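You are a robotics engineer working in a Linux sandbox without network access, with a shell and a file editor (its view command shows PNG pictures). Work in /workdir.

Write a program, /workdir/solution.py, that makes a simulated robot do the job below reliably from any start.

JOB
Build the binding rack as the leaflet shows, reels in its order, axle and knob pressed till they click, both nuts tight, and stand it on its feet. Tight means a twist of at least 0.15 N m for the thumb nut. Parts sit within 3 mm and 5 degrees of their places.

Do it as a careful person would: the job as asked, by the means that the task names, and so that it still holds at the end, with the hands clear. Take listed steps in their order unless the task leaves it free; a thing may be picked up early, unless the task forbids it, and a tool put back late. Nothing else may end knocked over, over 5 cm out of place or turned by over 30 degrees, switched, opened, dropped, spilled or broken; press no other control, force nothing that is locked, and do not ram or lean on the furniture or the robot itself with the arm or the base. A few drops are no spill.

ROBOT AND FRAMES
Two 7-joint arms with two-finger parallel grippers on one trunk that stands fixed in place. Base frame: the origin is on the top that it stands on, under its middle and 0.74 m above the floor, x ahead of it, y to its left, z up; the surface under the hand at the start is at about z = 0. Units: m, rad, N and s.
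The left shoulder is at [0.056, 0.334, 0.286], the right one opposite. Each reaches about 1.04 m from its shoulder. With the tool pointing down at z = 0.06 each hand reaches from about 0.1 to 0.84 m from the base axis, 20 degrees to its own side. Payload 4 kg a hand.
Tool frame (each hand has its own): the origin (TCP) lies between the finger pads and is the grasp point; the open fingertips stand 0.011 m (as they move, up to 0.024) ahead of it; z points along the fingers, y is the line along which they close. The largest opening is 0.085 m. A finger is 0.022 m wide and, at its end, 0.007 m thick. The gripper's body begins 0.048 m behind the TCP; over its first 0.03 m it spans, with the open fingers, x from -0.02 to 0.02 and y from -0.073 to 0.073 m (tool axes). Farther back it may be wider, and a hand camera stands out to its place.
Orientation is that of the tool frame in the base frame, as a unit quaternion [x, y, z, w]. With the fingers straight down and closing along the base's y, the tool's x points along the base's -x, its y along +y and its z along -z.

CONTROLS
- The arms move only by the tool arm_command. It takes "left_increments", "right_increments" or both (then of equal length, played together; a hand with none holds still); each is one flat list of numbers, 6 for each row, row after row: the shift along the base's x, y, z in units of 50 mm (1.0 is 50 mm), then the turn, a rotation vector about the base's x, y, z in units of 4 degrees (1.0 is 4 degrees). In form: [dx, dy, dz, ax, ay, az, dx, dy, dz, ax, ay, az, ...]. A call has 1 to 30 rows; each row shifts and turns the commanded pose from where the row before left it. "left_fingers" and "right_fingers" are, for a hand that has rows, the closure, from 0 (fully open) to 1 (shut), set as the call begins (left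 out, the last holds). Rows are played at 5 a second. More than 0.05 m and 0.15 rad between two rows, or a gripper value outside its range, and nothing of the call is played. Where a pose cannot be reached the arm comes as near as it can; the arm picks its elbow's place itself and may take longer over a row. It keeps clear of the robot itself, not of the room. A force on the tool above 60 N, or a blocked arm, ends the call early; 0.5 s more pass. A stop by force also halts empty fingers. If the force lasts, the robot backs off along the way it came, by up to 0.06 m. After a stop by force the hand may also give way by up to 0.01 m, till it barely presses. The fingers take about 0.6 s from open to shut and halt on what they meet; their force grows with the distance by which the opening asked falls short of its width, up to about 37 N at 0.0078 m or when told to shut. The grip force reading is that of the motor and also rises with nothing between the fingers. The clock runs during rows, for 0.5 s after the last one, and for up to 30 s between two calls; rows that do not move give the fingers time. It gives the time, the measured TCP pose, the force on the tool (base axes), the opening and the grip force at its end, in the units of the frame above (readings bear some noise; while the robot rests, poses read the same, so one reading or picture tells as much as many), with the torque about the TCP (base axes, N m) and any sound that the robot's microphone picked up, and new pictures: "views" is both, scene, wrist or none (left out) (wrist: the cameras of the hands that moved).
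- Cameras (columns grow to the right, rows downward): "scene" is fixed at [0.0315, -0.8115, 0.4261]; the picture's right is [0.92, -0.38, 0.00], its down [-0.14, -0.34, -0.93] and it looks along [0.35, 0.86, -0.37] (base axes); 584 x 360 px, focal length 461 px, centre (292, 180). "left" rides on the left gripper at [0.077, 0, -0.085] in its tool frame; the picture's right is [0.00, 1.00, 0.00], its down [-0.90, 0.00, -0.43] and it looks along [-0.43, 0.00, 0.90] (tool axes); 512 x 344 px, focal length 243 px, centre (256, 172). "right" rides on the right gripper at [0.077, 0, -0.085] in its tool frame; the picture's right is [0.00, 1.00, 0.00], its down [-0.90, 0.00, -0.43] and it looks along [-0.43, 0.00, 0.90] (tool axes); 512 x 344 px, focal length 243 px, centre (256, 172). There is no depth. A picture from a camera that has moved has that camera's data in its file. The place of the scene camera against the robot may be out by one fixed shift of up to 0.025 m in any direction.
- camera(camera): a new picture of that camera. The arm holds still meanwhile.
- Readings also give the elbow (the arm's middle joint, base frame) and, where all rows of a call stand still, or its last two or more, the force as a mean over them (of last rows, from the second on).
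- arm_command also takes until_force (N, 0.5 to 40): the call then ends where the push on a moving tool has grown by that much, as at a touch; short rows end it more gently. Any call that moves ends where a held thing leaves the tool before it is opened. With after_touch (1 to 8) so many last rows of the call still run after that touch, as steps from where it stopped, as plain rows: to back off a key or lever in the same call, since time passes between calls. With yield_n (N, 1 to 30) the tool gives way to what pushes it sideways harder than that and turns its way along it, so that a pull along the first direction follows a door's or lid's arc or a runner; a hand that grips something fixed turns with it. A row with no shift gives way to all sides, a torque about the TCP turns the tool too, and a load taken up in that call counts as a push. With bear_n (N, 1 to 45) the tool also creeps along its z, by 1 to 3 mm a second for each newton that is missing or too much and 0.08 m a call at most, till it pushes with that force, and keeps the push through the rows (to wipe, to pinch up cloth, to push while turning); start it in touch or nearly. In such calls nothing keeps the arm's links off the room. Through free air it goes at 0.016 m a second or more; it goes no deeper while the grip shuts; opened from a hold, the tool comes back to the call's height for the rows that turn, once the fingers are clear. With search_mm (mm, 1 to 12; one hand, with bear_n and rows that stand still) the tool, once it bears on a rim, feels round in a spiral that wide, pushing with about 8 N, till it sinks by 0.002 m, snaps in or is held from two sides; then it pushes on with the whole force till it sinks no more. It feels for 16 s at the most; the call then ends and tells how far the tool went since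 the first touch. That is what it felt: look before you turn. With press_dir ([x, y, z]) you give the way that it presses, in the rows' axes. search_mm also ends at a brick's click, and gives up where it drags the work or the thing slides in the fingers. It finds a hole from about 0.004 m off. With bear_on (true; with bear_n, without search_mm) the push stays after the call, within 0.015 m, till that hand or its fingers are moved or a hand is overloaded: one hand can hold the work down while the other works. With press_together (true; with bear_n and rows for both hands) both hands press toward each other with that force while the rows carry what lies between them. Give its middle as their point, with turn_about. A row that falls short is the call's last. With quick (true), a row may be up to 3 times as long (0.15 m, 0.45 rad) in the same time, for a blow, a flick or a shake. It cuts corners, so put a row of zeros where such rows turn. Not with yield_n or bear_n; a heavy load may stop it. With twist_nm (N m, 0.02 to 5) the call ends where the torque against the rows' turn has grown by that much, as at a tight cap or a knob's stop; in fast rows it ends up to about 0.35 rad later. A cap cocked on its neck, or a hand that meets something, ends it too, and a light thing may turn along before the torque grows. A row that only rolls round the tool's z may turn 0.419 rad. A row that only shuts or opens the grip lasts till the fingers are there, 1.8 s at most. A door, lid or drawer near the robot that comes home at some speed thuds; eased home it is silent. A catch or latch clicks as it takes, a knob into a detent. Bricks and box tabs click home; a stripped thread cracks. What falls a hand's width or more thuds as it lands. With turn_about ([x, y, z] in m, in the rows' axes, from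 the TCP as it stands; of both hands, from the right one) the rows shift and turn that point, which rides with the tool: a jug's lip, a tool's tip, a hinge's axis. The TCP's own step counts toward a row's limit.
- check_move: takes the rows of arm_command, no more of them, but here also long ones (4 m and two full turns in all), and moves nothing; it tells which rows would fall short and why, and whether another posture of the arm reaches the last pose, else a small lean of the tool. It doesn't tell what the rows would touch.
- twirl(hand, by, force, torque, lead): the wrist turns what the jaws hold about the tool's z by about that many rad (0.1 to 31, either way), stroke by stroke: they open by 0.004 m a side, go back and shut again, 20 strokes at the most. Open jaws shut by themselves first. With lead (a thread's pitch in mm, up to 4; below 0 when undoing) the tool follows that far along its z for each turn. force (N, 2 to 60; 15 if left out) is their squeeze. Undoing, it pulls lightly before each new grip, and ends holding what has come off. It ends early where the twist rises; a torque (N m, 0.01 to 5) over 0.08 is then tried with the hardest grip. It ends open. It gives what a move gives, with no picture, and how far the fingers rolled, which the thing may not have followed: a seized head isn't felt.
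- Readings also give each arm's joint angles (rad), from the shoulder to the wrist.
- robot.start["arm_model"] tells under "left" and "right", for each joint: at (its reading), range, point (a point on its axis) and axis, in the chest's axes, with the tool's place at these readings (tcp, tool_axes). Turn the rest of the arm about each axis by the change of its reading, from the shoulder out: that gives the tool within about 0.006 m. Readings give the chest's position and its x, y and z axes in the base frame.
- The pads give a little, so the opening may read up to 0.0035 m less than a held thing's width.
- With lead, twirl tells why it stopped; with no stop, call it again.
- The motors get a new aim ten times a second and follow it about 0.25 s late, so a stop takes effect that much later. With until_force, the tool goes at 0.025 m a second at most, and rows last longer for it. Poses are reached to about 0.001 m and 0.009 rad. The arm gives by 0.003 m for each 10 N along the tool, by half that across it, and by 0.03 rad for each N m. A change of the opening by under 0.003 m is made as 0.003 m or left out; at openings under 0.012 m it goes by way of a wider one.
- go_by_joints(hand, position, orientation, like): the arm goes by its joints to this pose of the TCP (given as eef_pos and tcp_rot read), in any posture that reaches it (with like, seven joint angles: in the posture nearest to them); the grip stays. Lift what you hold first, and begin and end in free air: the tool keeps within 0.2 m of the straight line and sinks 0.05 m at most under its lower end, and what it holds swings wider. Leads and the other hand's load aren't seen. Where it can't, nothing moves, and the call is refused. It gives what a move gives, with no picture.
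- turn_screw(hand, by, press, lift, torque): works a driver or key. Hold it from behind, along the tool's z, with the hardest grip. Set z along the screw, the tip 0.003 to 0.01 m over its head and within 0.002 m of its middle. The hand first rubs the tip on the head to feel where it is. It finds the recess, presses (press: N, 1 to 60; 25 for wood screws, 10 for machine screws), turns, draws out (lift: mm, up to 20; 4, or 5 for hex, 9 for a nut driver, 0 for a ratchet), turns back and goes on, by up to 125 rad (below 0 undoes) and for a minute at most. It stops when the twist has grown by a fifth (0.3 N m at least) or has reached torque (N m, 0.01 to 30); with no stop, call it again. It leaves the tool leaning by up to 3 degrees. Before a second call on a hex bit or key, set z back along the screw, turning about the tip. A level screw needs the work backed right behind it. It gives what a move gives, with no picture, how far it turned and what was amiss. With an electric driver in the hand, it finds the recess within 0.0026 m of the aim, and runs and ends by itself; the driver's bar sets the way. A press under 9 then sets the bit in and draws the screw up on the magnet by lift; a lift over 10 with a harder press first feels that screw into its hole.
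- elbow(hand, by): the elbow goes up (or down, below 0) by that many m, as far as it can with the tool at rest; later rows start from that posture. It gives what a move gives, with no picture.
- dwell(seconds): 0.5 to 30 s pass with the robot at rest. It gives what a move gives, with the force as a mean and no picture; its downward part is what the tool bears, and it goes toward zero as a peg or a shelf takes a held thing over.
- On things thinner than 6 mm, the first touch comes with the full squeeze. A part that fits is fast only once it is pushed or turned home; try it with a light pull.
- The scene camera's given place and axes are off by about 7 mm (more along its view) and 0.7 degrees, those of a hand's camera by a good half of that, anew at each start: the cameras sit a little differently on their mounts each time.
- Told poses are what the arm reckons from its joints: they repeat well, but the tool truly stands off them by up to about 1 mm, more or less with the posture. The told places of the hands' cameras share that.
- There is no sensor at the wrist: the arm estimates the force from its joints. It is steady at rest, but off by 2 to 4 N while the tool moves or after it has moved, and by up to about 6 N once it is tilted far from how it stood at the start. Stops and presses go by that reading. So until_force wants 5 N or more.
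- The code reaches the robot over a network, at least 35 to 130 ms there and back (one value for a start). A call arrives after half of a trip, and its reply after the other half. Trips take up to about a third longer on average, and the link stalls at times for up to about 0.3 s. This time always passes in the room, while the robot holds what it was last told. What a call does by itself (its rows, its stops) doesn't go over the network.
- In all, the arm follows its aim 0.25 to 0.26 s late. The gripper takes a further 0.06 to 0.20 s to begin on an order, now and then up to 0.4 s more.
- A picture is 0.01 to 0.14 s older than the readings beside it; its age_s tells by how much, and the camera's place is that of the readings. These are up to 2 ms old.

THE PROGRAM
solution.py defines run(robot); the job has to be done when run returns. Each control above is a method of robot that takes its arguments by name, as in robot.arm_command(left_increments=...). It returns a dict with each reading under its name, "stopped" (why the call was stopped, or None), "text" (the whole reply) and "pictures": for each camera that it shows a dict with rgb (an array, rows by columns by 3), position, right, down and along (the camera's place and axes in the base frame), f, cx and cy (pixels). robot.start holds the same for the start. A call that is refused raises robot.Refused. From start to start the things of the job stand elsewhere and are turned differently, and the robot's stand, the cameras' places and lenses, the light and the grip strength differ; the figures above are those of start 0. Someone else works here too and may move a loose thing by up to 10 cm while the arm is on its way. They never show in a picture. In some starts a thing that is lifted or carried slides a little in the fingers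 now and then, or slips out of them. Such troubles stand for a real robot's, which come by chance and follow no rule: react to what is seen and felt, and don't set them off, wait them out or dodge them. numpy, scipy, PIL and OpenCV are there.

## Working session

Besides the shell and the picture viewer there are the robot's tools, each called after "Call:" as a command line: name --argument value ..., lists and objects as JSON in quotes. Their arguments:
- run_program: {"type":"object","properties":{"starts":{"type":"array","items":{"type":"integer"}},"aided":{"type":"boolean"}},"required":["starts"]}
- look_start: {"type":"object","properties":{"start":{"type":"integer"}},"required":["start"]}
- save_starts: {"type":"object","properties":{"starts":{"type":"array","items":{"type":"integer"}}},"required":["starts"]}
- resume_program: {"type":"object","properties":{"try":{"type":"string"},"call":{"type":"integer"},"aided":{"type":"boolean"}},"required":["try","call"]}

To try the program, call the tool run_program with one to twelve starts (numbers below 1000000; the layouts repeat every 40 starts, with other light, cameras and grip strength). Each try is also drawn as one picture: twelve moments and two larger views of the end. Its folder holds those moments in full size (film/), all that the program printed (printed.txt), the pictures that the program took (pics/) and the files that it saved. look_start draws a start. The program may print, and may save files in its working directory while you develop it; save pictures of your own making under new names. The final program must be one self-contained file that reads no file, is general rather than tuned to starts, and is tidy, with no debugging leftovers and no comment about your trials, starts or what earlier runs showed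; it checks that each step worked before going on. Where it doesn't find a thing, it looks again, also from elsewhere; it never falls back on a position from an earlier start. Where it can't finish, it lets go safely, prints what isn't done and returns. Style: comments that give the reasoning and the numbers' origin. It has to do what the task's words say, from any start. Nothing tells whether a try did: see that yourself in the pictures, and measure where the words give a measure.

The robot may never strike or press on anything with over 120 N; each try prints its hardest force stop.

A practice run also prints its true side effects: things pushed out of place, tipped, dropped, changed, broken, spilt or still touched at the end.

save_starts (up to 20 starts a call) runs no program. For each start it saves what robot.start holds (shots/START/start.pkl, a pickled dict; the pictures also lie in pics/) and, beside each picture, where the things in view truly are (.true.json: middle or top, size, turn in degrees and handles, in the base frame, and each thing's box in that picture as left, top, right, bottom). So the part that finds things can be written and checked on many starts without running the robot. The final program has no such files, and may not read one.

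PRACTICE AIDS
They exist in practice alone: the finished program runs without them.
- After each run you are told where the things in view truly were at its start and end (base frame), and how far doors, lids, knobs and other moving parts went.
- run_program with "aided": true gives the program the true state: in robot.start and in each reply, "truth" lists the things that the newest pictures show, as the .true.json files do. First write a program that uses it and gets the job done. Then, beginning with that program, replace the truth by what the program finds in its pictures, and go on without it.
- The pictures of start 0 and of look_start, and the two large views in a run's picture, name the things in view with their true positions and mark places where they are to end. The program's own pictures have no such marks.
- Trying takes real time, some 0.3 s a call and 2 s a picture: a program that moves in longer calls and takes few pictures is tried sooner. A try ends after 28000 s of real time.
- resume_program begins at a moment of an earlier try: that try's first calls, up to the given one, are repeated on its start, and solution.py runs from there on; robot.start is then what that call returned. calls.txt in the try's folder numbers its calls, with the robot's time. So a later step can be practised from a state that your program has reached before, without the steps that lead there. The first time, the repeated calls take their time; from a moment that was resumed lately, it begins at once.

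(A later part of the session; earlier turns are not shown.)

```bash
cd /workdir && cat src/e_motion.py src/f_fit.py
```

```text
# ------------------------------------------------------------------------ moving the hands
class Way:
    """A planned run of one hand through some poses, with its first and last posture."""

    def __init__(self, cost, hand, poses, q, q_end, tag):
        self.cost, self.hand, self.poses, self.q, self.q_end, self.tag = cost, hand, poses, q, q_end, tag


class Hands:
    """The robot's controls, with planning against what is known of the bench."""

    def __init__(self, robot):
        self.robot, self.reading = robot, robot.start
        self.arms = {hand: Arm(robot.start, hand) for hand in HANDS}
        self.mounts = {hand: np.zeros(6) for hand in HANDS}
        self.held = dict.fromkeys(HANDS)         # the thing in each hand
        self.hold = dict.fromkeys(HANDS)         # and its pose in the tool frame
        self.way_out = dict.fromkeys(HANDS)      # see withdraw()
        self.things = []
        self.heard = []
        # Until they are seen, the walls count as just clear of the arms, and all up to the
        # top of the axle as solid.
        reach = np.vstack([self.body(hand) for hand in HANDS])
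        self.corner = (reach[:, :2] + reach[:, 3:]).max(0).clip(min=(0.64, 0.39))
        self.floor = 0.23

    # ---- state
    def pose(self, hand):
        return Pose(self.reading[hand + '_eef_pos'],
                    Rotation.from_quat(self.reading[hand + '_tcp_rot']).as_matrix())

    def joints(self, hand):
        return np.array(self.reading[hand + '_joint angles'])

    def opening(self, hand):
        return self.reading[hand + '_gripper_width']

    def force(self, hand):
        return np.array(self.reading[hand + '_ft_force'])

    def body(self, hand):
        return self.arms[hand].body(self.joints(hand), self.opening(hand))

    def call(self, control, **arguments):
        self.reading = getattr(self.robot, control)(**arguments)
        self.heard += [text[6:].strip() for text in self.reading['text'].splitlines()
                       if text.startswith('heard:')]
        for hand, thing in self.held.items():
            if thing is not None:
                thing.pose = self.pose(hand) @ self.hold[hand]
        return self.reading['stopped']

    def view(self, hand, picture):
        return View(picture, self.mounts[hand], self.pose(hand), self.opening(hand),
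                    np.vstack([MAST, self.arms[hand].column, self.body(other(hand))]))

    def look(self, hand):
        """A picture from this hand, once it has come to rest."""
        self.rest(hand)
        return self.view(hand, self.robot.camera(camera=hand)['pictures'][hand])

    # ---- straight moves
    def rows(self, hand, rows, **options):
        """Play rows of (shift, rotation vector); gives the reason if the call was stopped."""
        rows = np.reshape(rows, (-1, 6)) / np.repeat([0.05, np.radians(4)], 3)
        for first in range(0, len(rows), 30):
            options[hand + '_increments'] = rows[first:first + 30].ravel().tolist()
            stopped = self.call('arm_command', **options)
            if stopped:
                return stopped
        return None

    def rest(self, hand, rows=1, **options):
        return self.rows(hand, np.zeros((rows, 6)), **options)

    def move(self, hand, goal, step=0.02, touch=None):
        """Go straight to a pose. With touch (N), stop at such a push and tell if there was one."""
        now = self.pose(hand)
        change = np.append(goal.p - now.p, to_rotvec(goal.R @ now.R.T))
        shift, spin = now.distance(goal)
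        count = int(max(shift / step, spin / 0.08)) + 1
        # Shorter first and last rows keep the lagging arm on the line and let it settle.
        shares = np.r_[0.5, np.ones(count - 1), 0.35, 0.15] / count
        stopped = self.rows(hand, np.outer(shares, change), **({'until_force': touch} if touch else {}))
        self.check_hold(hand)
        if stopped and not (touch and 'as much as was asked' in stopped):
            raise Trouble(f'the {hand} hand was {stopped}')
        if not stopped and not touch and self.pose(hand).distance(goal)[0] > 0.006:
            raise Trouble(f'the {hand} hand fell short of its goal')
        return bool(stopped)

    def settle(self, hand, goal, point=(0, 0, 0)):
        """Go to a pose, and bring one point of the tool frame as near to its place as can be.

        The controller ignores changes of under about 1 mm, so each correction rides on a
        small hop.
        """
        self.move(hand, goal)
        for _ in range(3):
            self.rest(hand)
            error = goal.at(point) - self.pose(hand).at(point)
            if np.linalg.norm(error) < 0.0007:
                break
            self.rows(hand, [[*(error + 0.0015 * Z), 0, 0, 0], [0, 0, -0.0015, 0, 0, 0]])

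    def roll(self, hand, angle, step=0.4, **options):
        """Roll about the tool's z, in rows of at most step; gives the reason if it was stopped."""
        count = int(abs(angle) / step) + 1
        return self.rows(hand, [[0, 0, 0, *self.pose(hand).R[:, 2] * angle / count]] * count + [[0] * 6], **options)

    def press(self, hand):
        """Push down harder and harder, then ease off; tells whether there was a click.

        The arm is springy, so that a step of 2 mm adds about 5 N. Push fits take 45 N at most.
        """
        self.heard.clear()
        top, free, steps = self.pose(hand).p[2], self.force(hand)[2], 0
        while not self.clicked() and self.force(hand)[2] - free < 50 and steps < 20:
            if self.rows(hand, [[0, 0, -0.002, 0, 0, 0], [0] * 6]):
                return self.clicked()
            steps += 1
        spring = self.pose(hand).p[2] - (top - 0.002 * steps)
        self.rows(hand, [[0, 0, spring / 4, 0, 0, 0]] * 4 + [[0] * 6])
        return self.clicked()

    def clicked(self):
        return any('snap' in sound or 'click' in sound for sound in self.heard)

    def set_opening(self, hand, opening):
        if abs(self.opening(hand) - opening) > 0.002 or opening == 0:
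            self.rest(hand, **{hand + '_fingers': float(np.clip(1 - opening / FULL_OPENING, 0, 1))})

    def check_hold(self, hand):
        thing = self.held[hand]
        if thing is not None and self.opening(hand) < min(thing.gripped - 0.003, 0.7 * thing.gripped):
            self.held[hand] = None
            thing.lost = True
            raise Trouble(f'the {thing.name} slipped out of the {hand} hand')

    def withdraw(self, hand):
        """Leave close quarters by the way in: straight up to a height, then to a pose.

        Whoever takes the hand close to something notes these in way_out, with the opening
        for empty fingers, so that it also gets out when a step breaks off.
        """
        if self.way_out[hand]:
            opening, height, pose = self.way_out[hand]
            if self.held[hand] is None:
                self.set_opening(hand, opening)
            if self.pose(hand).p[2] < height - 0.003:
                self.move(hand, self.pose(hand).raised(height - self.pose(hand).p[2]), step=0.012)
            self.move(hand, pose)
            self.way_out[hand] = None

    # ---- planning
    def room(self, hand, opening=None, load=None, mate=None, others=None, without=None):
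        """The obstacles for one arm.

        load is (thing, its pose in the tool frame), and mate the thing that it goes onto or
        comes off. others are spheres for the other arm, if that is not where it will be.
        without is a thing to leave out.
        """
        if load is None and self.held[hand] is not None:
            load = self.held[hand], self.hold[hand]
        gone = load[0] if load else without
        carried = [gone, *gone.riders] if gone else []
        mates = [t for t in ([mate, *mate.riders] if mate else []) if t not in carried]
        return Room(self.arms[hand], spheres_of(t for t in self.things if t not in carried + mates and not t.lost),
                    np.vstack([MAST, self.body(other(hand)) if others is None else others]),
                    self.corner, self.floor, self.opening(hand) if opening is None else opening,
                    load[0].boxes(load[1]) if load else [], spheres_of(mates))

    def ways(self, hand, options, **room):
        """Plan options of (cost, poses, tag); gives each option's best Way, the best first."""
        ways = {}
        if options:
            for cost, k, *ends in self.room(hand, **room).postures([o[:2] for o in options], self.joints(hand)):
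                _, poses, tag = options[k]
                across = max(0, poses[-1].p[1] * (-1 if hand == 'left' else 1))
                ways.setdefault(k, Way(cost + 4 * across, hand, poses, *ends, tag))
        return sorted(ways.values(), key=lambda way: way.cost)

    def travel(self, hand, q):
        """Go by the joints to a posture; False if no way is found.

        The controller has its own idea of what is too near to the robot. Where it refuses a
        move, a new way is sought with a wider berth.
        """
        arm = self.arms[hand]
        for berth in (0.02, 0.05, 0.08):
            path = self.room(hand, others=self.body(other(hand)) + [0, 0, 0, berth]).path(self.joints(hand), q)
            if path is None:
                return False
            try:
                for node in path:
                    for stage in self.stages(arm, self.joints(hand), node):
                        _, _, p, R = arm.forward(stage)
                        stopped = self.call('go_by_joints', hand=hand, position=p.tolist(), like=stage.tolist(),
                                            orientation=Rotation.from_matrix(R).as_quat().tolist())
                        self.check_hold(hand)
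                        if stopped:
                            raise Trouble(f'the {hand} arm was {stopped}')
                return True
            except self.robot.Refused:
                continue
        return False

    @classmethod
    def stages(cls, arm, q0, q1):
        """Split a joint move until it keeps well within what go_by_joints allows (0.2 m off
        the straight line, 0.05 m under its lower end), so that it has no cause for a detour."""
        p = arm.forward(np.linspace(q0, q1, 11))[2]
        off = np.linalg.norm(p - np.linspace(p[0], p[-1], 11), axis=1).max()
        if off < 0.1 and p[:, 2].min() > min(p[0, 2], p[-1, 2]) - 0.025:
            return [q1]
        return cls.stages(arm, q0, (q0 + q1) / 2) + cls.stages(arm, (q0 + q1) / 2, q1)

    def reach(self, ways):
        """Go to the first pose of the best of these ways that a path leads to, if any."""
        return next((way for way in ways[:6] if self.travel(way.hand, way.q)), None)

    def view_options(self, target, distance, sides, leans=(0.0,)):
        """Poses that put a point in the middle of the picture; the first side is preferred."""
        options = []
        for side, lean in itertools.product(sides, leans):
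            R = tool_axes(side, lean)
            pose = Pose(target - R @ (CAMERA_AT + distance * CAMERA_ALONG), R)
            options.append((abs(wrap(side - sides[0])) + 2 * abs(lean - leans[0]), [pose], None))
        return options


def other(hand):
    return HANDS[1 - HANDS.index(hand)]


# --------------------------------------------------------- measuring things by their edges
# How far a thing may be from where it is thought to be: shifts (m) and turns (rad).
ON_BENCH = np.array([0.02, 0.02, 1e-5, 1e-5, 1e-5, 0.2])
MOUNT_PLAY = np.array([0.004, 0.004, 0.008, 0.007, 0.007, 0.007])


def find_edges(view, points, tangents, out, reach):
    """Search across each outline point for the sharpest change of colour.

    Gives how far outward it lies (px), its contrast, and how many pixels the outline
    would move outward for a shift of the point along each axis.
    """
    camera = view.camera
    local = camera.local(points)
    slope = view.f / local[:, 2, None, None] * (
        camera.R.T[:2] - (local[:, :2] / local[:, 2:])[:, :, None] * camera.R.T[2])
    along = unit(np.einsum('nij,nj->ni', slope, tangents))
    normals = along[:, ::-1] * (1, -1)
    normals *= np.sign(np.einsum('ni,nij,nj->n', normals, slope, out))[:, None]
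    steps = np.arange(-reach - 0.75, reach + 0.76, 0.25)
    across = view.project(points)[:, None] + steps[:, None] * normals[:, None]
    profile = sum(read(view.smooth, across + k * along[:, None]) for k in (-1, 0, 1)) / 3
    change = np.linalg.norm(profile[:, 6:] - profile[:, :-6], axis=2)
    steps = steps[3:-3]
    best = (change * np.exp(-0.5 * (steps / reach) ** 2)).argmax(1)
    # The middle of the peak's upper half is steadier than its very top.
    peak = change[np.arange(len(best)), best]
    mass = np.maximum(change - 0.6 * peak[:, None], 0) * (np.abs(steps - steps[best, None]) <= 1.5) + 1e-9
    contrast = peak * ((best > 0) & (best < len(steps) - 1))
    return mass @ steps / mass.sum(1), contrast, np.einsum('ni,nij->nj', normals, slope)


def pad_outline(view):
    """The far edges and the tips of the finger pads, in the form of Thing.outline."""
    tip, half = finger_reach(view.opening) - 0.0004, FINGER_HALF - 0.0002
    edges = [(line((-half, y, tip - 0.005), (-half, y, tip - 0.026), 0.003), Z, -X) for y in (-1, 1)]
    edges += [(line((-0.007, y, tip), (0.007, y, tip), 0.002), X, Z) for y in (-1, 1)]
    points, tangents, out = (np.vstack([np.broadcast_to(edge[k], edge[0].shape) for edge in edges])
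                             for k in range(3))
    return view.tool.at(points * (1, view.opening / 2, 1)), tangents @ view.tool.R.T, out @ view.tool.R.T


def fit(views, things, scene, play=ON_BENCH, tool=None, reaches=(8, 5, 3, 2, 2), calibrate=False):
    """Move things, with their riders, till their outlines lie on the edges in the views.

    scene is all that may hide them. play says how freely each thing moves along and about
    the base's axes, or those of the tool that holds it. With calibrate, the cameras' mounts
    are fitted too: far things tell their turn, and the hand's own pads their shift. Gives
    for each thing the number of outline points in view, and the share that lie on an edge.
    """
    axes = tool.R if tool else np.eye(3)
    pivots = [tool.p if tool else thing.middle for thing in things]
    spheres = {t: t.balls() for t in scene if not t.lost}
    pieces = [(k, piece, np.vstack([np.zeros((0, 4))] + [
                  spheres[t] for t in spheres if t not in (piece, piece.carrier)]))
              for k, thing in enumerate(things) for piece in [thing, *thing.riders]]
    pieces += [(-1, None, None)] * calibrate
    mounts = list({id(view.mount): view.mount for view in views}.values()) if calibrate else []
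    # Blur makes outlines look a little wide or narrow: a seventh unknown for each thing.
    spread = np.concatenate([np.append(play, 0.5)] * len(things) + [MOUNT_PLAY] * len(mounts))
    total = np.concatenate([np.zeros(7 * len(things))] + mounts)

    def equations(view, reach, k, piece, hiding):
        """Gains, misses, weights and owners for a piece of thing k in one view; k = -1 is the pads."""
        camera = view.camera
        edges = pad_outline(view) if k < 0 else piece.outline(camera.p)
        seen = slice(None) if k < 0 else view.sees(edges[0], hiding, border=reach + 2)
        points, tangents, out = (a[seen] for a in edges)
        if len(points) < 4:
            return None
        miss, contrast, gain = find_edges(view, points, tangents, out, reach * (2 if k < 0 else 1))
        J = np.zeros((len(points), len(total)))
        if k >= 0:
            J[:, 7 * k:7 * k + 7] = np.hstack(
                [gain @ axes, np.cross(points - pivots[k], gain) @ axes, np.ones((len(points), 1))])
            miss = miss - total[7 * k + 6]
        for m, mount in enumerate(mounts):
            if mount is view.mount:
                J[:, 7 * len(things) + 6 * m:][:, :6] = -np.hstack(
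                    [gain @ camera.R, np.cross(points - camera.p, gain) @ camera.R])
        return J, miss, np.clip((contrast - 3) / 12, 0, 1), np.full(len(points), k)

    for reach in reaches:
        parts = list(filter(None, (equations(view, reach, *piece) for view in views for piece in pieces)))
        if not parts:
            return [(0, 0.0)] * len(things)
        J, miss, weight, owner = map(np.concatenate, zip(*parts))
        step = np.zeros(len(total))
        for scale in np.geomspace(reach, 0.2 * reach, 6):
            robust = weight / (1 + ((miss - J @ step) / scale) ** 2)
            step = np.linalg.solve(J.T @ (robust[:, None] * J) + np.diag(spread ** -2),
                                   J.T @ (robust * miss) - total / spread ** 2)
        total += step
        for k, (thing, pivot) in enumerate(zip(things, pivots)):
            shift, spin = axes @ step[7 * k:7 * k + 3], from_rotvec(axes @ step[7 * k + 3:7 * k + 6])
            thing.pose = Pose(pivot + shift, spin) @ thing.pose.moved(-pivot)
            pivots[k] = pivot + shift
        for m, mount in enumerate(mounts):
            mount += step[7 * len(things) + 6 * m:][:6]
    on_edge = (np.abs(miss - J @ step) < 0.8) & (weight > 0.25)
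    return [((owner == k).sum(), on_edge[owner == k].sum() / max((owner == k).sum(), 1))
            for k in range(len(things))]


def refit(views, thing, scene, plays=(ON_BENCH,), tool=None):
    """Correct one thing's pose, if most of its outline is found; None if too little is in view.

    A wide search can latch onto a neighbour's edge and a narrow one fall short, so several
    are tried. A wider search, or more play, has to do clearly better to count.
    """
    before = best = thing.pose
    best_share, most = 0.55, 0
    for play, reaches in itertools.product(plays, ((3, 2, 2), (6, 4, 3, 2), (10, 6, 4, 3, 2))):
        thing.pose = before
        count, share = fit(views, [thing], scene, play, tool, reaches)[0]
        most = max(most, count)
        if count >= 8 and share > best_share:
            best, best_share = thing.pose, share + 0.07
    thing.pose = best
    return best is not before if most >= 8 else None
```

```bash
cd /workdir && cat src/g_find.py src/h_look.py
```

```text
# ---------------------------------------------------------------- finding things by colour
CELL = 0.002


def balanced(view):
    """The picture with the bench's grey set to 100, whatever the light and the colour cast."""
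    _, saturation, bright = hsv(view.smooth[:200:4, ::4])
    grey = view.smooth[:200:4, ::4][(saturation < 0.25) & (bright > 50) & (bright < 200)]
    return view.smooth * (100 / np.median(grey, axis=0) if len(grey) > 200 else 0.85).astype(np.float32)


class Map:
    """A patch of the bench from above, at height z: the median of the views that see it.

    What stands higher shows at another place in each view, and so drops out.
    """

    def __init__(self, views, low, high, z, hiding):
        self.grid = plane_grid(np.arange(low[0], high[0], CELL), np.arange(low[1], high[1], CELL), z)
        size, hiding, layers = self.grid.shape[1::-1], spheres_of(hiding), []
        coarse = cv2.resize(self.grid, (size[0] // 4, size[1] // 4), interpolation=cv2.INTER_AREA)
        for view in views:
            layers.append(view.sample(self.grid, balanced(view)))
            layers[-1][cv2.resize(view.sees(coarse, hiding).astype(np.float32), size) < 0.99] = np.inf
        layers = np.sort(layers, axis=0)
        count = np.isfinite(layers).sum(0, keepdims=True)
        self.seen = count[0, :, :, 0] > 0
        self.rgb = sum(np.take_along_axis(layers, k.clip(0), 0)[0] for k in ((count - 1) // 2, count // 2)) / 2
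        self.rgb[~self.seen] = 100
        self.hue, self.saturation, self.bright = hsv(self.rgb)

    def mean(self, values, stencil):
        """Mean of values under a stencil laid on each cell, and the share of it that is seen."""
        def under(a):
            return cv2.filter2D(a.astype(np.float32), -1, (stencil / stencil.sum()).astype(np.float32),
                                borderType=cv2.BORDER_CONSTANT)
        share = under(self.seen)
        return under(values * self.seen) / np.maximum(share, 0.01), share

    def match(self, values, inside, outside):
        """How much more of values lies inside a shape than round it; 0 where little is seen."""
        (within, share), (around, _) = self.mean(values, inside), self.mean(values, outside)
        return (within - around) * np.clip(share / 0.8, 0, 1)

    def looks_like(self, thing):
        """How much each cell has the colour of this thing, from 0 to 1."""
        if thing.kind in BOARDS:
            return (self.hue > 15) & (self.hue < 39) & (self.saturation > 0.3) & (self.saturation < 0.75)
        if thing.kind == 'reel':
            return has_colour(self.hue, self.saturation, thing.colour)
        return np.minimum(np.abs(np.log(self.against_bench())).max(2) / 0.35, 1)

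    def against_bench(self):
        """Each cell's colour over that of the bench round it, which may lie in shadow."""
        rgb = self.rgb.clip(1, 255)
        return rgb / cv2.medianBlur(rgb.astype(np.uint8), 29)

    def peaks(self, score, least):
        """Cells of the local best scores, the best first."""
        top, cells = (score == cv2.dilate(score, np.ones((21, 21)))) & (score > least), []
        for cell in sorted(zip(*np.nonzero(top)), key=lambda cell: -score[cell]):
            if all(np.hypot(*np.subtract(cell, better)) > 10 for better in cells):
                cells.append(cell)
        return cells


def ring(inner, outer):
    reach = int(outer / CELL)
    distance = np.hypot(*np.mgrid[-reach:reach + 1, -reach:reach + 1]) * CELL
    return (distance >= inner) & (distance <= outer)


def resting_poses(kind, fallen=False):
    """A thing's attitudes on the bench, over the origin. A fallen one has its own x up."""
    if kind in BOARDS:
        return [lying(0 * Z, yaw) for yaw in np.radians(np.arange(0, 180 if kind == 'holder' else 360, 6))]
    if not fallen:
        return [Pose()]
    radius, height, _ = TURNED[kind]
    side = Pose((height / 2, 0, radius + 0.002 * (kind == 'axle')), turn(Y, -np.pi / 2))
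    return [lying(0 * Z, yaw) @ side
            for yaw in np.radians(np.arange(0, 360 if kind == 'axle' else 180, 4 if height > 0.05 else 15))]


def find_shapes(bench, model, poses, least):
    """Places where the bench shows a thing's shape and colour: (score, thing), the best first."""
    if model.kind in BOARDS:
        shape = BOARDS[model.kind][0]
    else:
        shape = np.vstack([circle(TURNED[model.kind][0], 16, z * Z)[0] for z in (0, model.height)])
    values, reach = bench.looks_like(model), 75
    best, best_pose = np.zeros(values.shape, np.float32), np.zeros(values.shape, int)
    for k, pose in enumerate(poses):
        corners = np.round(pose.at(shape)[:, 1::-1] / CELL + reach).astype(np.int32)
        inside = np.zeros((2 * reach + 1,) * 2, np.uint8)
        cv2.fillPoly(inside, [corners if model.kind in BOARDS else cv2.convexHull(corners)], 1)
        score = bench.match(values, inside, cv2.dilate(inside, ring(0, 0.016).astype(np.uint8)) - inside)
        best_pose[score > best] = k
        best = np.maximum(best, score)
    return [(best[cell], Thing(model.kind, poses[best_pose[cell]].moved(flat(bench.grid[cell])), model.colour))
            for cell in bench.peaks(best, least)]


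def has_colour(hue, saturation, colour):
    return (np.abs(hue - REEL_HUES[colour]) < {'red': 13, 'yellow': 9}.get(colour, 25)) & (saturation > 0.3)


def find_reels(bench):
    found = []
    for colour in REEL_HUES:
        score = bench.match(has_colour(bench.hue, bench.saturation, colour), ring(0.008, 0.027), ring(0.042, 0.054))
        found += [(score[cell], Thing('reel', lying(flat(bench.grid[cell])), colour))
                  for cell in bench.peaks(score, 0.6)]
    return found


def find_small_parts(bench):
    """Spacers, nuts and the knob: spots that differ from the bench round them.

    Against the bench, brass has at least 1.5 times as much green as blue. A spacer has
    at least 1.14 times as much red as green, and the knob is just dark.
    """
    ratio = bench.against_bench()
    score = bench.match(bench.looks_like(Thing('spacer', Pose())), ring(0, 0.011), ring(0.021, 0.029))
    tints = np.dstack([bench.mean(ratio[..., k], ring(0, 0.010))[0] for k in range(3)])
    found = []
    for cell in bench.peaks(score, 0.6):
        red, green, blue = tints[cell]
        if green > 1.35 * blue or green < 0.75:
            kind = 'nut' if green > 1.35 * blue else 'spacer' if red > 1.075 * green else 'knob'
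            found.append((score[cell], Thing(kind, lying(flat(bench.grid[cell])))))
    return found


def find_leaflet(views, corner):
    """Slide the sheet's border along the wall ahead till it is white inside and darker outside."""
    places = plane_grid(corner[0] - np.arange(0.15, 0.30, 0.006),
                        corner[1] - np.arange(0.2, BENCH_WIDTH - 0.2, 0.006)).reshape(-1, 3)
    points, out = border(SHEET_SHAPE, 0.03)
    score = np.zeros(len(places))
    for view in views:
        white = balanced(view).min(2)
        inside, outside = (view.sample(places[:, None] + SHEET.at(points + k * out), white) for k in (-0.007, 0.007))
        score += np.clip(inside - outside, -40, 40).mean(1)
    return Thing('leaflet', lying(places[score.argmax()]))


def read_leaflet(views, leaflet):
    """The reels' colours in their order, or None if the views leave any doubt."""
    sheet, colours = leaflet.pose @ SHEET, list(REEL_HUES)
    spots = sheet.at(np.array(LEAFLET_REELS)[:, None] + [(0, y, 0) for y in (-0.006, 0, 0.006)])
    votes = np.zeros((4, 4))
    for view in views:
        hue, saturation, _ = hsv(view.sample(spots, balanced(view)))
        seen = view.sees(spots) & (sheet.local(view.camera.p)[2] > 0.1)
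        for k, colour in enumerate(colours):
            votes[:, k] += (seen & has_colour(hue, saturation + 0.05, colour)).sum(1)
    first, second = np.sort(votes)[:, :-3:-1].T
    if len(set(votes.argmax(1))) == 4 and (first >= 3 + 2 * second).all():
        return [colours[k] for k in votes.argmax(1)]
    return None


def support(views, thing, scene):
    """The share of a thing's outline that lies on edges just where it is thought to be."""
    with supposing(thing, thing.pose):
        count, share = fit(views, [thing], scene, play=ON_BENCH.clip(max=0.001), reaches=(2.5,))[0]
    return share * min(1, count / 12)


def room_taken(thing, others, gap=0.0):
    """Whether a thing would stand where one of these things, or sets of spheres, is."""
    own = spheres_of([thing, *thing.riders])
    cloud = np.vstack([o if isinstance(o, np.ndarray) else o.balls() for o in others] + [np.zeros((0, 4))])
    apart = np.linalg.norm(own[:, None, :3] - cloud[:, :3], axis=2) - own[:, 3:] - cloud[:, 3]
    return bool((apart < gap).any())


def detect(views, low, high, kinds, known, robot_parts, least_share=0.55):
    """Things of these kinds that stand on the bench between two corners, besides the known.

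    Colour proposes them; they count once their outline fits. The likeliest come first.
    """
    tall = [t for t in known if t.height > 0.05 or t.kind in ('frame', 'leaflet')]
    proposals = []
    if kinds & {'cheek', 'holder', 'reel'}:
        bench = Map(views, low, high, 0.015, tall)
        proposals += find_reels(bench) if 'reel' in kinds else []
        for kind in sorted(kinds & {'cheek', 'holder'}):
            proposals += find_shapes(bench, Thing(kind, Pose()), resting_poses(kind), 0.66)
    if kinds & {'spacer', 'nut', 'knob'}:
        proposals += find_small_parts(Map(views, low, high, 0.008, tall))
    found = {}
    for score, thing in sorted(proposals, key=lambda proposal: -proposal[0]):
        if not room_taken(thing, [*known, *found, robot_parts], -0.012):
            count, share = fit(views, [thing], known, reaches=(6, 4, 3, 2))[0]
            if count >= 12 and share >= least_share:
                found[thing] = score * share
    return sorted(found, key=lambda thing: -found[thing])


def locate(views, low, high, thing, known, robot_parts):
    """Where one missing thing lies between two corners, upright or fallen; None if nowhere."""
    tall = [t for t in known if t.height > 0.05 or t.kind in ('frame', 'leaflet')]
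    bench = Map(views, low, high, min(TURNED.get(thing.kind, [BOARD])[0], 0.015), tall)
    best, best_share = None, 0.6
    for fallen in {'axle': [True]}.get(thing.kind, [False] + [True] * (thing.kind in TURNED)):
        proposals = [found.pose for _, found in find_shapes(bench, thing, resting_poses(thing.kind, fallen), 0.25)
                     if not room_taken(found, [*known, robot_parts], -0.012)]
        for pose, reaches in itertools.product(proposals[:5], ((4, 3, 2), (10, 6, 4, 3, 2))):
            with supposing(thing, pose):
                count, share = fit(views, [thing], known + thing.riders, reaches=reaches)[0]
                if count >= 20 and share > best_share:
                    best, best_share = thing.pose, share
    return best


def identify(views, corner, robot_parts):
    """All things of the job in a set of views, or None; calibrates the cameras on the way."""
    low, high = corner - (BENCH_DEPTH, BENCH_WIDTH), corner - 0.005
    leaflet = find_leaflet(views, corner)
    fit(views, [leaflet], [], reaches=(10, 6, 4))
    large = detect(views, low, high, {'reel', 'cheek', 'holder'}, [leaflet], robot_parts, least_share=0)
    if sorted(t.name for t in large) != sorted(['cheek', 'cheek', 'holder'] + [c + ' reel' for c in REEL_HUES]):
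        return None
    fit(views, large, large + [leaflet], reaches=(8, 6, 4, 3), calibrate=True)
    if fit(views, [leaflet], [], play=ON_BENCH.clip(min=0.002), reaches=(5, 3, 2))[0][1] < 0.5:
        return None
    # Of the two cheeks, the frame is the one with rods.
    frame = max((t for t in large if t.kind == 'cheek'), key=lambda cheek: sum(
        support(views, Thing('rod', cheek.pose @ Pose(rod)), [leaflet]) for rod in RODS))
    frame.kind = frame.name = 'frame'
    # The holder's board looks the same both ways round; the parts on it do not.
    holder = next(t for t in large if t.kind == 'holder')
    holder.pose = max((holder.pose @ lying(0 * Z, yaw) for yaw in (0, np.pi)), key=lambda pose: sum(
        support(views, Thing(kind, pose @ seat), [leaflet]) for kind, seat in HOLDER_SEATS))
    for kind, seat in HOLDER_SEATS:
        Thing(kind, seat).put_on(holder, seat)
    things = [leaflet] + large + holder.riders
    found = detect(views, low, high, {'spacer', 'nut', 'knob'}, things, robot_parts)
    small = [t for kind, count in SMALL_PARTS.items() for t in [t for t in found if t.kind == kind][:count]]
    if len(small) < sum(SMALL_PARTS.values()):
        return None
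    fit(views, large + small, things + small, reaches=(4, 3, 2, 2), calibrate=True)
    return things + small


# ------------------------------------------------------------------- keeping track of things
# A tour of the bench: hand, the point looked at, and the camera's heading in degrees. The
# headings differ widely, which is what tells a camera's mount error from a thing's place.
# The right arm goes first, since the left one may stand close by a wall not yet seen.
TOUR = [('right', (0.42, 0.10), -90), ('right', (0.18, -0.15), 0), ('right', (0.30, -0.45), 90),
        ('right', (0.48, -0.25), -135), ('left', (0.33, 0.0), 90), ('left', (0.13, 0.22), 0),
        ('left', (0.48, 0.36), -90), ('left', (0.20, 0.50), -45)]
# In the fingers a thing can slide along the pads and turn between them, but little else.
# Mostly it has not, and then its place is known better from the taking than one view can tell.
IN_HAND = np.array([[0.0006, 0.0004, 0.0006, 0.005, 0.012, 0.005], [0.005, 0.0005, 0.005, 0.005, 0.15, 0.005]])


class Lookout(Hands):
    """Finds the things of the job, and finds them again."""

    def __init__(self, robot):
        super().__init__(robot)
        self.order, self.homes = None, {}
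        self.fixtures = np.vstack([MAST] + [arm.column for arm in self.arms.values()])

    def all(self, kind):
        return [thing for thing in self.things if thing.kind == kind]

    def look_at(self, hand, point, side, distance=0.52):
        """A view of a point on the bench from about this heading, or None if out of reach."""
        point = np.append(np.minimum(point[:2], self.corner - 0.12), 0)
        sides = side + np.radians([0, 20, -20, 40, -40, 70, -70])
        options = [(cost + 8 * more, poses, tag) for more in (0, 0.06)
                   for cost, poses, tag in self.view_options(point, distance + more, sides, (0.0, 0.25))]
        return self.look(hand) if self.reach(self.ways(hand, options)) else None

    def survey(self):
        """Find the walls and all things, read the leaflet, and calibrate the cameras."""
        views = [self.view(hand, self.robot.start['pictures'][hand]) for hand in HANDS]
        for shift in ((0, 0), (-0.06, 0.06), (0.06, -0.06)):
            for hand, point, side in TOUR:
                self.corner = np.array([old if new is None else new
                                        for old, new in zip(self.corner, find_corner(views))])
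                view = self.look_at(hand, np.add(point, shift), np.radians(side) + 8 * shift[0])
                views += [view] if view else []
            self.things = identify(views, self.corner, self.fixtures) or []
            self.order = self.things and read_leaflet(views, self.all('leaflet')[0])
            if self.order:
                break
            # Something may have been moved meanwhile, so the next tour counts alone.
            views = views[-1:]
        else:
            raise Trouble('not all parts were found, or the leaflet could not be read')
        self.floor = 0.0
        self.find_homes()

    def find_homes(self):
        """Each hand waits high up on its own side, as far out as the wall allows."""
        for hand, sign in zip(HANDS, (1, -1)):
            options = [(10 * k / 8, [Pose(self.arms[hand].shoulder * (1, 1, 0) + 0.25 * level(a) + 0.45 * Z,
                                          tool_axes(a))], None)
                       for k, a in enumerate(sign * np.radians(np.arange(45, -46, -15)))]
            self.homes[hand] = self.ways(hand, options, others=np.zeros((0, 4)))[0]

    def at_home(self, hand):
        """The arm's spheres when it is out of the other one's way."""
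        return self.arms[hand].body(self.homes[hand].q, self.opening(hand))

    def go_home(self, hand):
        if np.abs(self.joints(hand) - self.homes[hand].q).max() > 0.3 and not self.reach([self.homes[hand]]):
            raise Trouble(f'the {hand} arm found no way back')

    def measure(self, view, thing):
        """Correct the pose of a thing that is not held; None if it is out of view."""
        found = refit([view], thing, self.things)
        if found is False:
            thing.lost = True
            raise Trouble(f'the {thing.name} is no longer where it was')
        return found

    def measure_hold(self, view, hand):
        """Correct the pose of the held thing in the fingers, where it shows."""
        thing, tool = self.held[hand], self.pose(hand)
        refit([view], thing, [], IN_HAND, tool)
        self.hold[hand] = tool.inverse() @ thing.pose

    def free_hands(self, point):
        """The empty hands, the one on this point's side first."""
        return [hand for hand in HANDS[::1 if point[1] > 0 else -1] if self.held[hand] is None]

    def look_round(self, point, distance, count=3):
        """Views of a point from headings that lie at least 60 degrees apart."""
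        views = []
        for hand in self.free_hands(point):
            self.go_home(other(hand))
            self.set_opening(hand, FULL_OPENING)
            options = [(2 * abs(lean) + 8 * more, poses, None) for more in (0, 0.08) for lean in (0.0, 0.3, -0.3)
                       for _, poses, _ in self.view_options(
                           point, distance + more, np.radians(np.arange(0, 360, 30)), [lean])]
            while len(views) < count:
                fresh = [option for option in options
                         if all(abs(wrap(option[1][0].yaw - view.tool.yaw)) > 1 for view in views)]
                if not self.reach(self.ways(hand, fresh)):
                    break
                views.append(self.look(hand))
            if len(views) == count:
                break
        return views

    def searches(self, point):
        """Ever wider searches round a point, as views and the corners of what they cover."""
        low, high = self.corner - (BENCH_DEPTH, BENCH_WIDTH), self.corner - 0.005
        point = np.append(point[:2].clip(low + 0.05, high - 0.05), 0.02)
        for distance, reach in ((0.34, 0.17), (0.5, 0.4)):
            yield self.look_round(point, distance), (point[:2] - reach).clip(min=low), (point[:2] + reach).clip(max=high)
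        views = []
        for hand, spot, side in TOUR:
            hand = hand if self.held[hand] is None else other(hand)
            self.go_home(other(hand))
            views += filter(None, [self.look_at(hand, spot, np.radians(side), 0.46)])
        yield views, low, high

    def find(self, thing, places):
        """Find a lost thing, at one of these places (carrier, seat) or else on the bench."""
        known = [t for t in self.things if not t.lost and t.carrier is not thing]
        last = thing.pose
        # While something tall is astray, the hands stay above it.
        self.floor = 0.23 if thing.kind in ('frame', 'holder') else 0.0
        for views, low, high in self.searches(thing.middle):
            shares = []
            for carrier, seat in places:
                thing.put_on(carrier, seat)
                refit(views, carrier or thing, known + thing.riders)
                shares.append((support(views, thing, known + thing.riders), carrier, thing.seat))
            share, carrier, seat = max(shares, key=lambda entry: entry[0], default=(0, None, None))
            thing.put_on(None, last)
            if share < 0.6:
                carrier, seat = None, locate(views, low, high, thing, known, self.fixtures) if views else None
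            if seat:
                thing.put_on(carrier, seat)
                thing.lost, self.floor = False, 0.0
                return
        raise Trouble(f'the {thing.name} is nowhere to be seen')
```

```bash
cd /workdir && cat src/i_handle.py
```

```text
# ----------------------------------------------------------------------- taking and placing
# How far above a thing's underside the fingertips end. The axle is held so deep that the
# palm is right over its end, and can push it.
GRIP_LOW = {'spacer': 0.0018, 'reel': 0.005, 'sleeve': 0.060, 'nut': 0.003, 'knob': 0.005,
            'axle': 0.143, 'frame': 0.0025, 'cheek': 0.0025}
# Leans of the hand in degrees, first the usual ones. At 38 the wrist clears the shaft while
# the camera, underneath, still clears the bench. Below 0 the camera is on top.
USUAL_LEANS = {'axle': (0,), 'cheek': (0, 25, -25), 'nut': (0, 38), 'knob': (0, 38)}
MORE_LEANS = (48, 28, 18, 9, -12, -25, -40, -60)
SPARE_OPENING = 0.014
TOUCH = 7.0      # N; the force reading is off by up to 4 N while the arm moves


class Grip:
    """One way for the fingers to hold a thing: the tool's pose in the thing's own frame.

    The upright through point runs through the middle of the pads' square ends.
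    """

    def __init__(self, kind, lean, point=(0, 0, 0), side=0, width=None, low=None):
        self.lean, self.width = np.radians(lean), width or 2 * TURNED[kind][0]
        R = tool_axes(np.radians(side), self.lean)
        height = (low or GRIP_LOW[kind]) + FINGER_HALF * (np.cos(self.lean) + abs(np.sin(self.lean)))
        self.pose = Pose(point + height * Z - R[:, 2] * (finger_reach(self.width) - FINGER_HALF), R)
        self.opening = self.width + SPARE_OPENING


def grips(thing, leans):
    """Round parts are taken across; the cheek across its stem, or across one end of its bar."""
    if thing.kind == 'cheek':
        stem = [((0, -0.035, 0), side, 2 * STEM_HALF) for side in (90, -90)]
        bar = [((x, RODS[0, 1], 0), side, BAR_TOP - FOOT) for x in (-0.038, 0.038) for side in (0, 180)]
        return [Grip('cheek', lean, *place) for lean in leans for place in stem + bar]
    if not thing.fallen:
        return [Grip(thing.kind, lean) for lean in leans]
    # On a fallen part the pads' corners (16 mm from their middle) have to stay off the bench.
    # That leaves a flat ring little pad, unless they reach past its underside.
    point = max(0, 0.0172 - TURNED[thing.kind][0]) * X
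    low = {'spacer': -0.003, 'nut': -0.002, 'knob': 0.001, 'axle': 0.1}.get(thing.kind)
    return [Grip(thing.kind, lean, point, low=low) for lean in leans if lean > 30]


def spins(kind):
    """The turns about its axis that leave a thing as it is."""
    return [lying(0 * Z, yaw) for yaw in np.radians(np.arange(0, 360, 15) if kind in TURNED else [0])]


def backward(tool):
    """The level part of the way from the fingers to the wrist."""
    return flat(-tool.R[:, 2])


class Place:
    """Where a part is to go: a seat on a carrier, or (None) a pose on the bench.

    rise is how far over that seat it meets the shaft or hole that it goes onto. It is
    there once it has come down to within slack of the seat.
    """

    def __init__(self, carrier, seat, rise=0.0, slack=0.008):
        self.carrier, self.seat, self.rise, self.slack = carrier, seat, rise, slack

    @property
    def pose(self):
        return self.carrier.pose @ self.seat if self.carrier else self.seat


class Handler(Lookout):
    """Takes parts up and puts them down, looking before each touch."""

    def take_ways(self, hand, thing, grip):
        """Ways through a pose to look from, one just over the thing, and the grip."""
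        alike = spins(thing.kind)
        if thing.fallen:
            alike = [Pose()] + [Pose(thing.height * Z, turn(X, np.pi))] * (thing.kind != 'axle')
        options = []
        for spin in alike:
            at = thing.pose @ spin @ grip.pose
            near = at.raised(0.045)
            options.append((0, [near.moved(0.085 * Z + 0.05 * backward(at)), near, at], grip))
            if thing.carrier is None and at.R[2, 2] > -0.9:
                # Under something, or close by it, the hand comes in at a slant.
                near = at.moved(0.012 * Z)
                options.append((0.6, [near.moved(-0.12 * at.R[:, 2]), near, at], grip))
        return self.ways(hand, options, opening=grip.opening, load=(thing, grip.pose.inverse()),
                         mate=thing.carrier, others=self.at_home(other(hand)))

    def put_ways(self, hand, thing, hold, opening, place):
        """Ways through a pose to look from, one over the place, and the place itself."""
        options = []
        for spin in spins(thing.kind):
            at = place.pose @ spin @ hold.inverse()
            near = at.raised(place.rise + 0.012)
            for cost, back in ((0, 0.12), (0.5, 0.03)):
                options.append((cost, [near.moved(0.025 * Z + back * backward(at)), near, at], None))
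        return self.ways(hand, options, opening=opening, load=(thing, hold), mate=place.carrier,
                         others=self.at_home(other(hand)))

    def leads_to(self, way):
        """Whether a path leads to the start of a way, with both arms setting out from home."""
        room = self.room(way.hand, way.tag.opening, others=self.at_home(other(way.hand)) + (0, 0, 0, 0.02))
        return room.path(self.homes[way.hand].q, way.q) is not None

    def plans(self, parts, place):
        """Yield (part, way to take it) for grips that also serve at the place, the best first."""
        for leans in (USUAL_LEANS.get(parts[0].kind, (38, 0)), MORE_LEANS):
            ranked, puts = [], {}
            for hand, part in itertools.product(HANDS, parts):
                for k, grip in enumerate(grips(part, leans)):
                    key = hand, k, part.fallen
                    if key not in puts:
                        puts[key] = self.put_ways(hand, part, grip.pose.inverse(), grip.opening, place)
                    ranked += [(puts[key][0].cost + way.cost + abs(grip.lean) + part.fallen + 0.3 * rank, part, way)
                               for rank, way in enumerate(puts[key] and self.take_ways(hand, part, grip)[:3])]
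            for _, part, way in sorted(ranked, key=lambda entry: entry[0])[:8]:
                if self.leads_to(way):
                    yield part, way

    def approach(self, way):
        """Bring an empty hand to the start of a way, with the other one out of the way; False if it cannot."""
        self.go_home(other(way.hand))
        self.set_opening(way.hand, way.tag.opening)
        if self.travel(way.hand, way.q):
            return True
        self.go_home(way.hand)
        return self.travel(way.hand, way.q)

    def fetch(self, plans):
        """Take a part by the first plan that the arm can follow; gives the hand, or None."""
        for part, way in plans:
            if self.approach(way):
                self.take(part, way)
                return way.hand
        return None

    def take(self, thing, way):
        hand, grip, expected = way.hand, way.tag, thing.pose
        self.way_out[hand] = grip.opening, way.poses[1].p[2], way.poses[0]
        for stage in (1, 2):
            self.measure(self.look(hand), thing)
            if thing.pose.distance(expected)[0] > 0.012:
                raise Trouble(f'the {thing.name} has been moved')
            # A round part that stands has no heading of its own to follow.
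            pose = thing.pose if thing.fallen or thing.kind in BOARDS else Pose(thing.pose.p, expected.R)
            _, near, at = (pose @ expected.inverse() @ planned for planned in way.poses)
            self.move(hand, near if stage == 1 else at.raised(0.012))
        if self.move(hand, at, step=0.004, touch=TOUCH + 3):
            thing.lost = True
            raise Trouble(f'the fingers met something at the {thing.name}')
        self.settle(hand, at)
        self.close_on(hand, thing, grip)
        thing.put_on(None, at @ grip.pose.inverse())
        self.held[hand], self.hold[hand] = thing, self.pose(hand).inverse() @ thing.pose
        self.withdraw(hand)

    def close_on(self, hand, thing, grip):
        self.set_opening(hand, 0)
        thing.gripped = self.opening(hand)
        if not -0.004 < thing.gripped - grip.width < 0.003:
            thing.lost = True
            raise Trouble(f'the fingers did not close on the {thing.name}')

    def tool_for(self, hand, target):
        """The tool's pose, nearest to how it stands, that has the held thing at a target."""
        thing = self.held[hand]
        R = swing(thing.pose.R[:, 2], target.R[:, 2]) @ thing.pose.R if thing.kind in TURNED else target.R
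        return Pose(target.p, R) @ self.hold[hand].inverse()

    def bring(self, hand, place):
        """Carry the held part to where it can be lowered onto a place, and measure both."""
        thing = self.held[hand]
        opening = thing.gripped + SPARE_OPENING
        self.go_home(other(hand))
        for _ in range(3):
            hold, target = self.hold[hand], place.pose
            way = self.reach(self.put_ways(hand, thing, hold, opening, place))
            if not way:
                raise Trouble(f'no free way leads to the place for the {thing.name}')
            view = self.look(hand)
            self.measure_hold(view, hand)
            if place.carrier:
                self.measure(view, place.carrier)
            # The way holds good for small changes only.
            changes = np.array([hold.distance(self.hold[hand]), target.distance(place.pose)])
            if (changes < (0.005, 0.06)).all():
                break
        self.way_out[hand] = opening, way.poses[1].p[2], way.poses[0]

    def lower(self, hand, place):
        """Lower the held part onto a place until it rests there, feeling for the way in."""
        self.bring(hand, place)
        thing, target = self.held[hand], place.pose
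        at = self.tool_for(hand, target)
        self.move(hand, at.raised(place.rise + 0.012))
        self.settle(hand, at.raised(place.rise + 0.005), self.hold[hand].p)
        for _ in range(6):
            down = thing.pose.p[2] - target.p[2] + 0.008
            if not self.move(hand, self.pose(hand).raised(-down), step=0.005, touch=TOUCH):
                raise Trouble(f'nothing was felt under the {thing.name}')
            short = thing.pose.p[2] - target.p[2]
            if short < place.slack:
                return
            if not place.rise or short > place.rise + 0.01 or not self.feel_in(hand, short > place.rise - 0.006):
                break
        raise Trouble(f'the {thing.name} does not go onto its place')

    def feel_in(self, hand, on_top):
        """Hop the held part about on the rim that stopped it; tells whether it sank in.

        The doubt about the hole is a cloud of guesses. A miss discounts those near it, and
        the next hop aims where most are left. On top of a shaft, aims were off by 1.2 mm
        along the camera's heading and 0.6 mm across it, and a hole takes from 0.8 mm off.
        Farther down, at the shoulder under a rod's thread, there is less of both.
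        """
        thing = self.held[hand]
        rim, yaw = thing.middle, thing.pose.yaw
        # The cheek's turn counts by how far it moves its holes.
        lever = RODS[1, 0] if thing.kind == 'cheek' else 0.0
        spread, catch = ((0.0016, 0.001, 0.013 * lever), 0.0008) if on_top else ((0.0007, 0.0007, 0.008 * lever), 0.0005)
        guesses = lying(0 * Z, self.pose(hand).yaw).at(np.random.default_rng(0).normal(size=(1500, 3)) * spread)
        near, odds = np.linalg.norm(guesses[:, None] - guesses, axis=2) < catch, np.ones(len(guesses))
        for hop in range(24):
            here = flat(thing.middle - rim) + wrap(thing.pose.yaw - yaw) * lever * Z
            odds[np.linalg.norm(guesses - here, axis=1) < catch] *= 0.1
            change = guesses[(near @ odds).argmax()] - here
            spin = change[2] / lever * Z if lever else 0 * Z
            shift = flat(change) + np.cross(spin, self.pose(hand).p - thing.middle)
            # Aiming 2.5 mm under the rim presses on it with some 6 N.
            rows = np.outer([0.004 if hop else 0.0015, 0.002, 0, -0.004, -0.002, 0], [0, 0, 1, 0, 0, 0])
            rows[1] += [*shift, *spin]
            stopped = self.rows(hand, rows)
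            self.check_hold(hand)
            if stopped or thing.middle[2] < rim[2] - 0.0014:
                return not stopped
        return False

    def let_go(self, hand, place):
        thing = self.held[hand]
        self.held[hand] = None
        thing.put_on(place.carrier, place.seat)
        self.heard.clear()
        self.withdraw(hand)
        if 'thud' in self.heard:
            thing.lost = True
            raise Trouble(f'the {thing.name} fell when it was let go')

    def free_poses(self, thing):
        """Empty places for a thing in the part of the bench that is easy to work on, the best first."""
        others = np.vstack([self.fixtures, spheres_of(
            t for t in self.things if t is not thing and t.carrier is not thing and not t.lost)])
        others = others[others[:, 2] < TIP_Z + 0.05]
        yaws = np.radians(np.arange(0, 360, 45)) if thing.kind in BOARDS else [0]
        middle, own = flat(thing.pose.local(thing.middle)), own_balls(thing.kind)[::3]
        ranked = []
        for spot, yaw in itertools.product(plane_grid(np.arange(0.2, 0.5, 0.04),
                                                      np.arange(-0.3, 0.4, 0.05)).reshape(-1, 3), yaws):
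            pose = lying(spot, yaw) @ Pose(-middle)
            apart = np.linalg.norm(pose.at(own[:, :3])[:, None, :2] - others[:, :2], axis=2)
            gap = min((apart - own[:, 3:] - others[:, 3]).min(), (self.corner - spot[:2]).min() - 0.1)
            if gap > 0.015:
                # Room round it counts most; the frame should not be moved far either.
                effort = np.dot(thing.pose.distance(pose), (1, 0.04)) * (thing.kind == 'frame')
                ranked.append((np.linalg.norm(spot - (0.33, 0.03, 0)) - 3 * min(gap, 0.09) + effort, pose))
        poses = []
        for _, pose in sorted(ranked, key=lambda entry: entry[0]):
            if all(np.dot(pose.distance(better), (1, 0.1)) > 0.06 for better in poses):
                poses.append(pose)
        return poses

    def put_down(self, hand):
        """Get rid of the held part: back into the holder, or onto a free spot."""
        thing, holder = self.held[hand], self.all('holder')[0]
        places = [Place(holder, seat, AXLE_STUB if kind == 'axle' else PEG_TOP - HOLDER_H, 0.006)
                  for kind, seat in HOLDER_SEATS if kind == thing.kind
                  and all(rider.seat.distance(seat)[0] > 0.01 for rider in holder.riders)]
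        places += [Place(None, pose) for pose in self.free_poses(thing)[:20] if thing.kind != 'axle']
        for place in places:
            if self.put_ways(hand, thing, self.hold[hand], thing.gripped + SPARE_OPENING, place):
                self.lower(hand, place)
                return self.let_go(hand, place)
        raise Trouble(f'there is no place to put the {thing.name} down')
```

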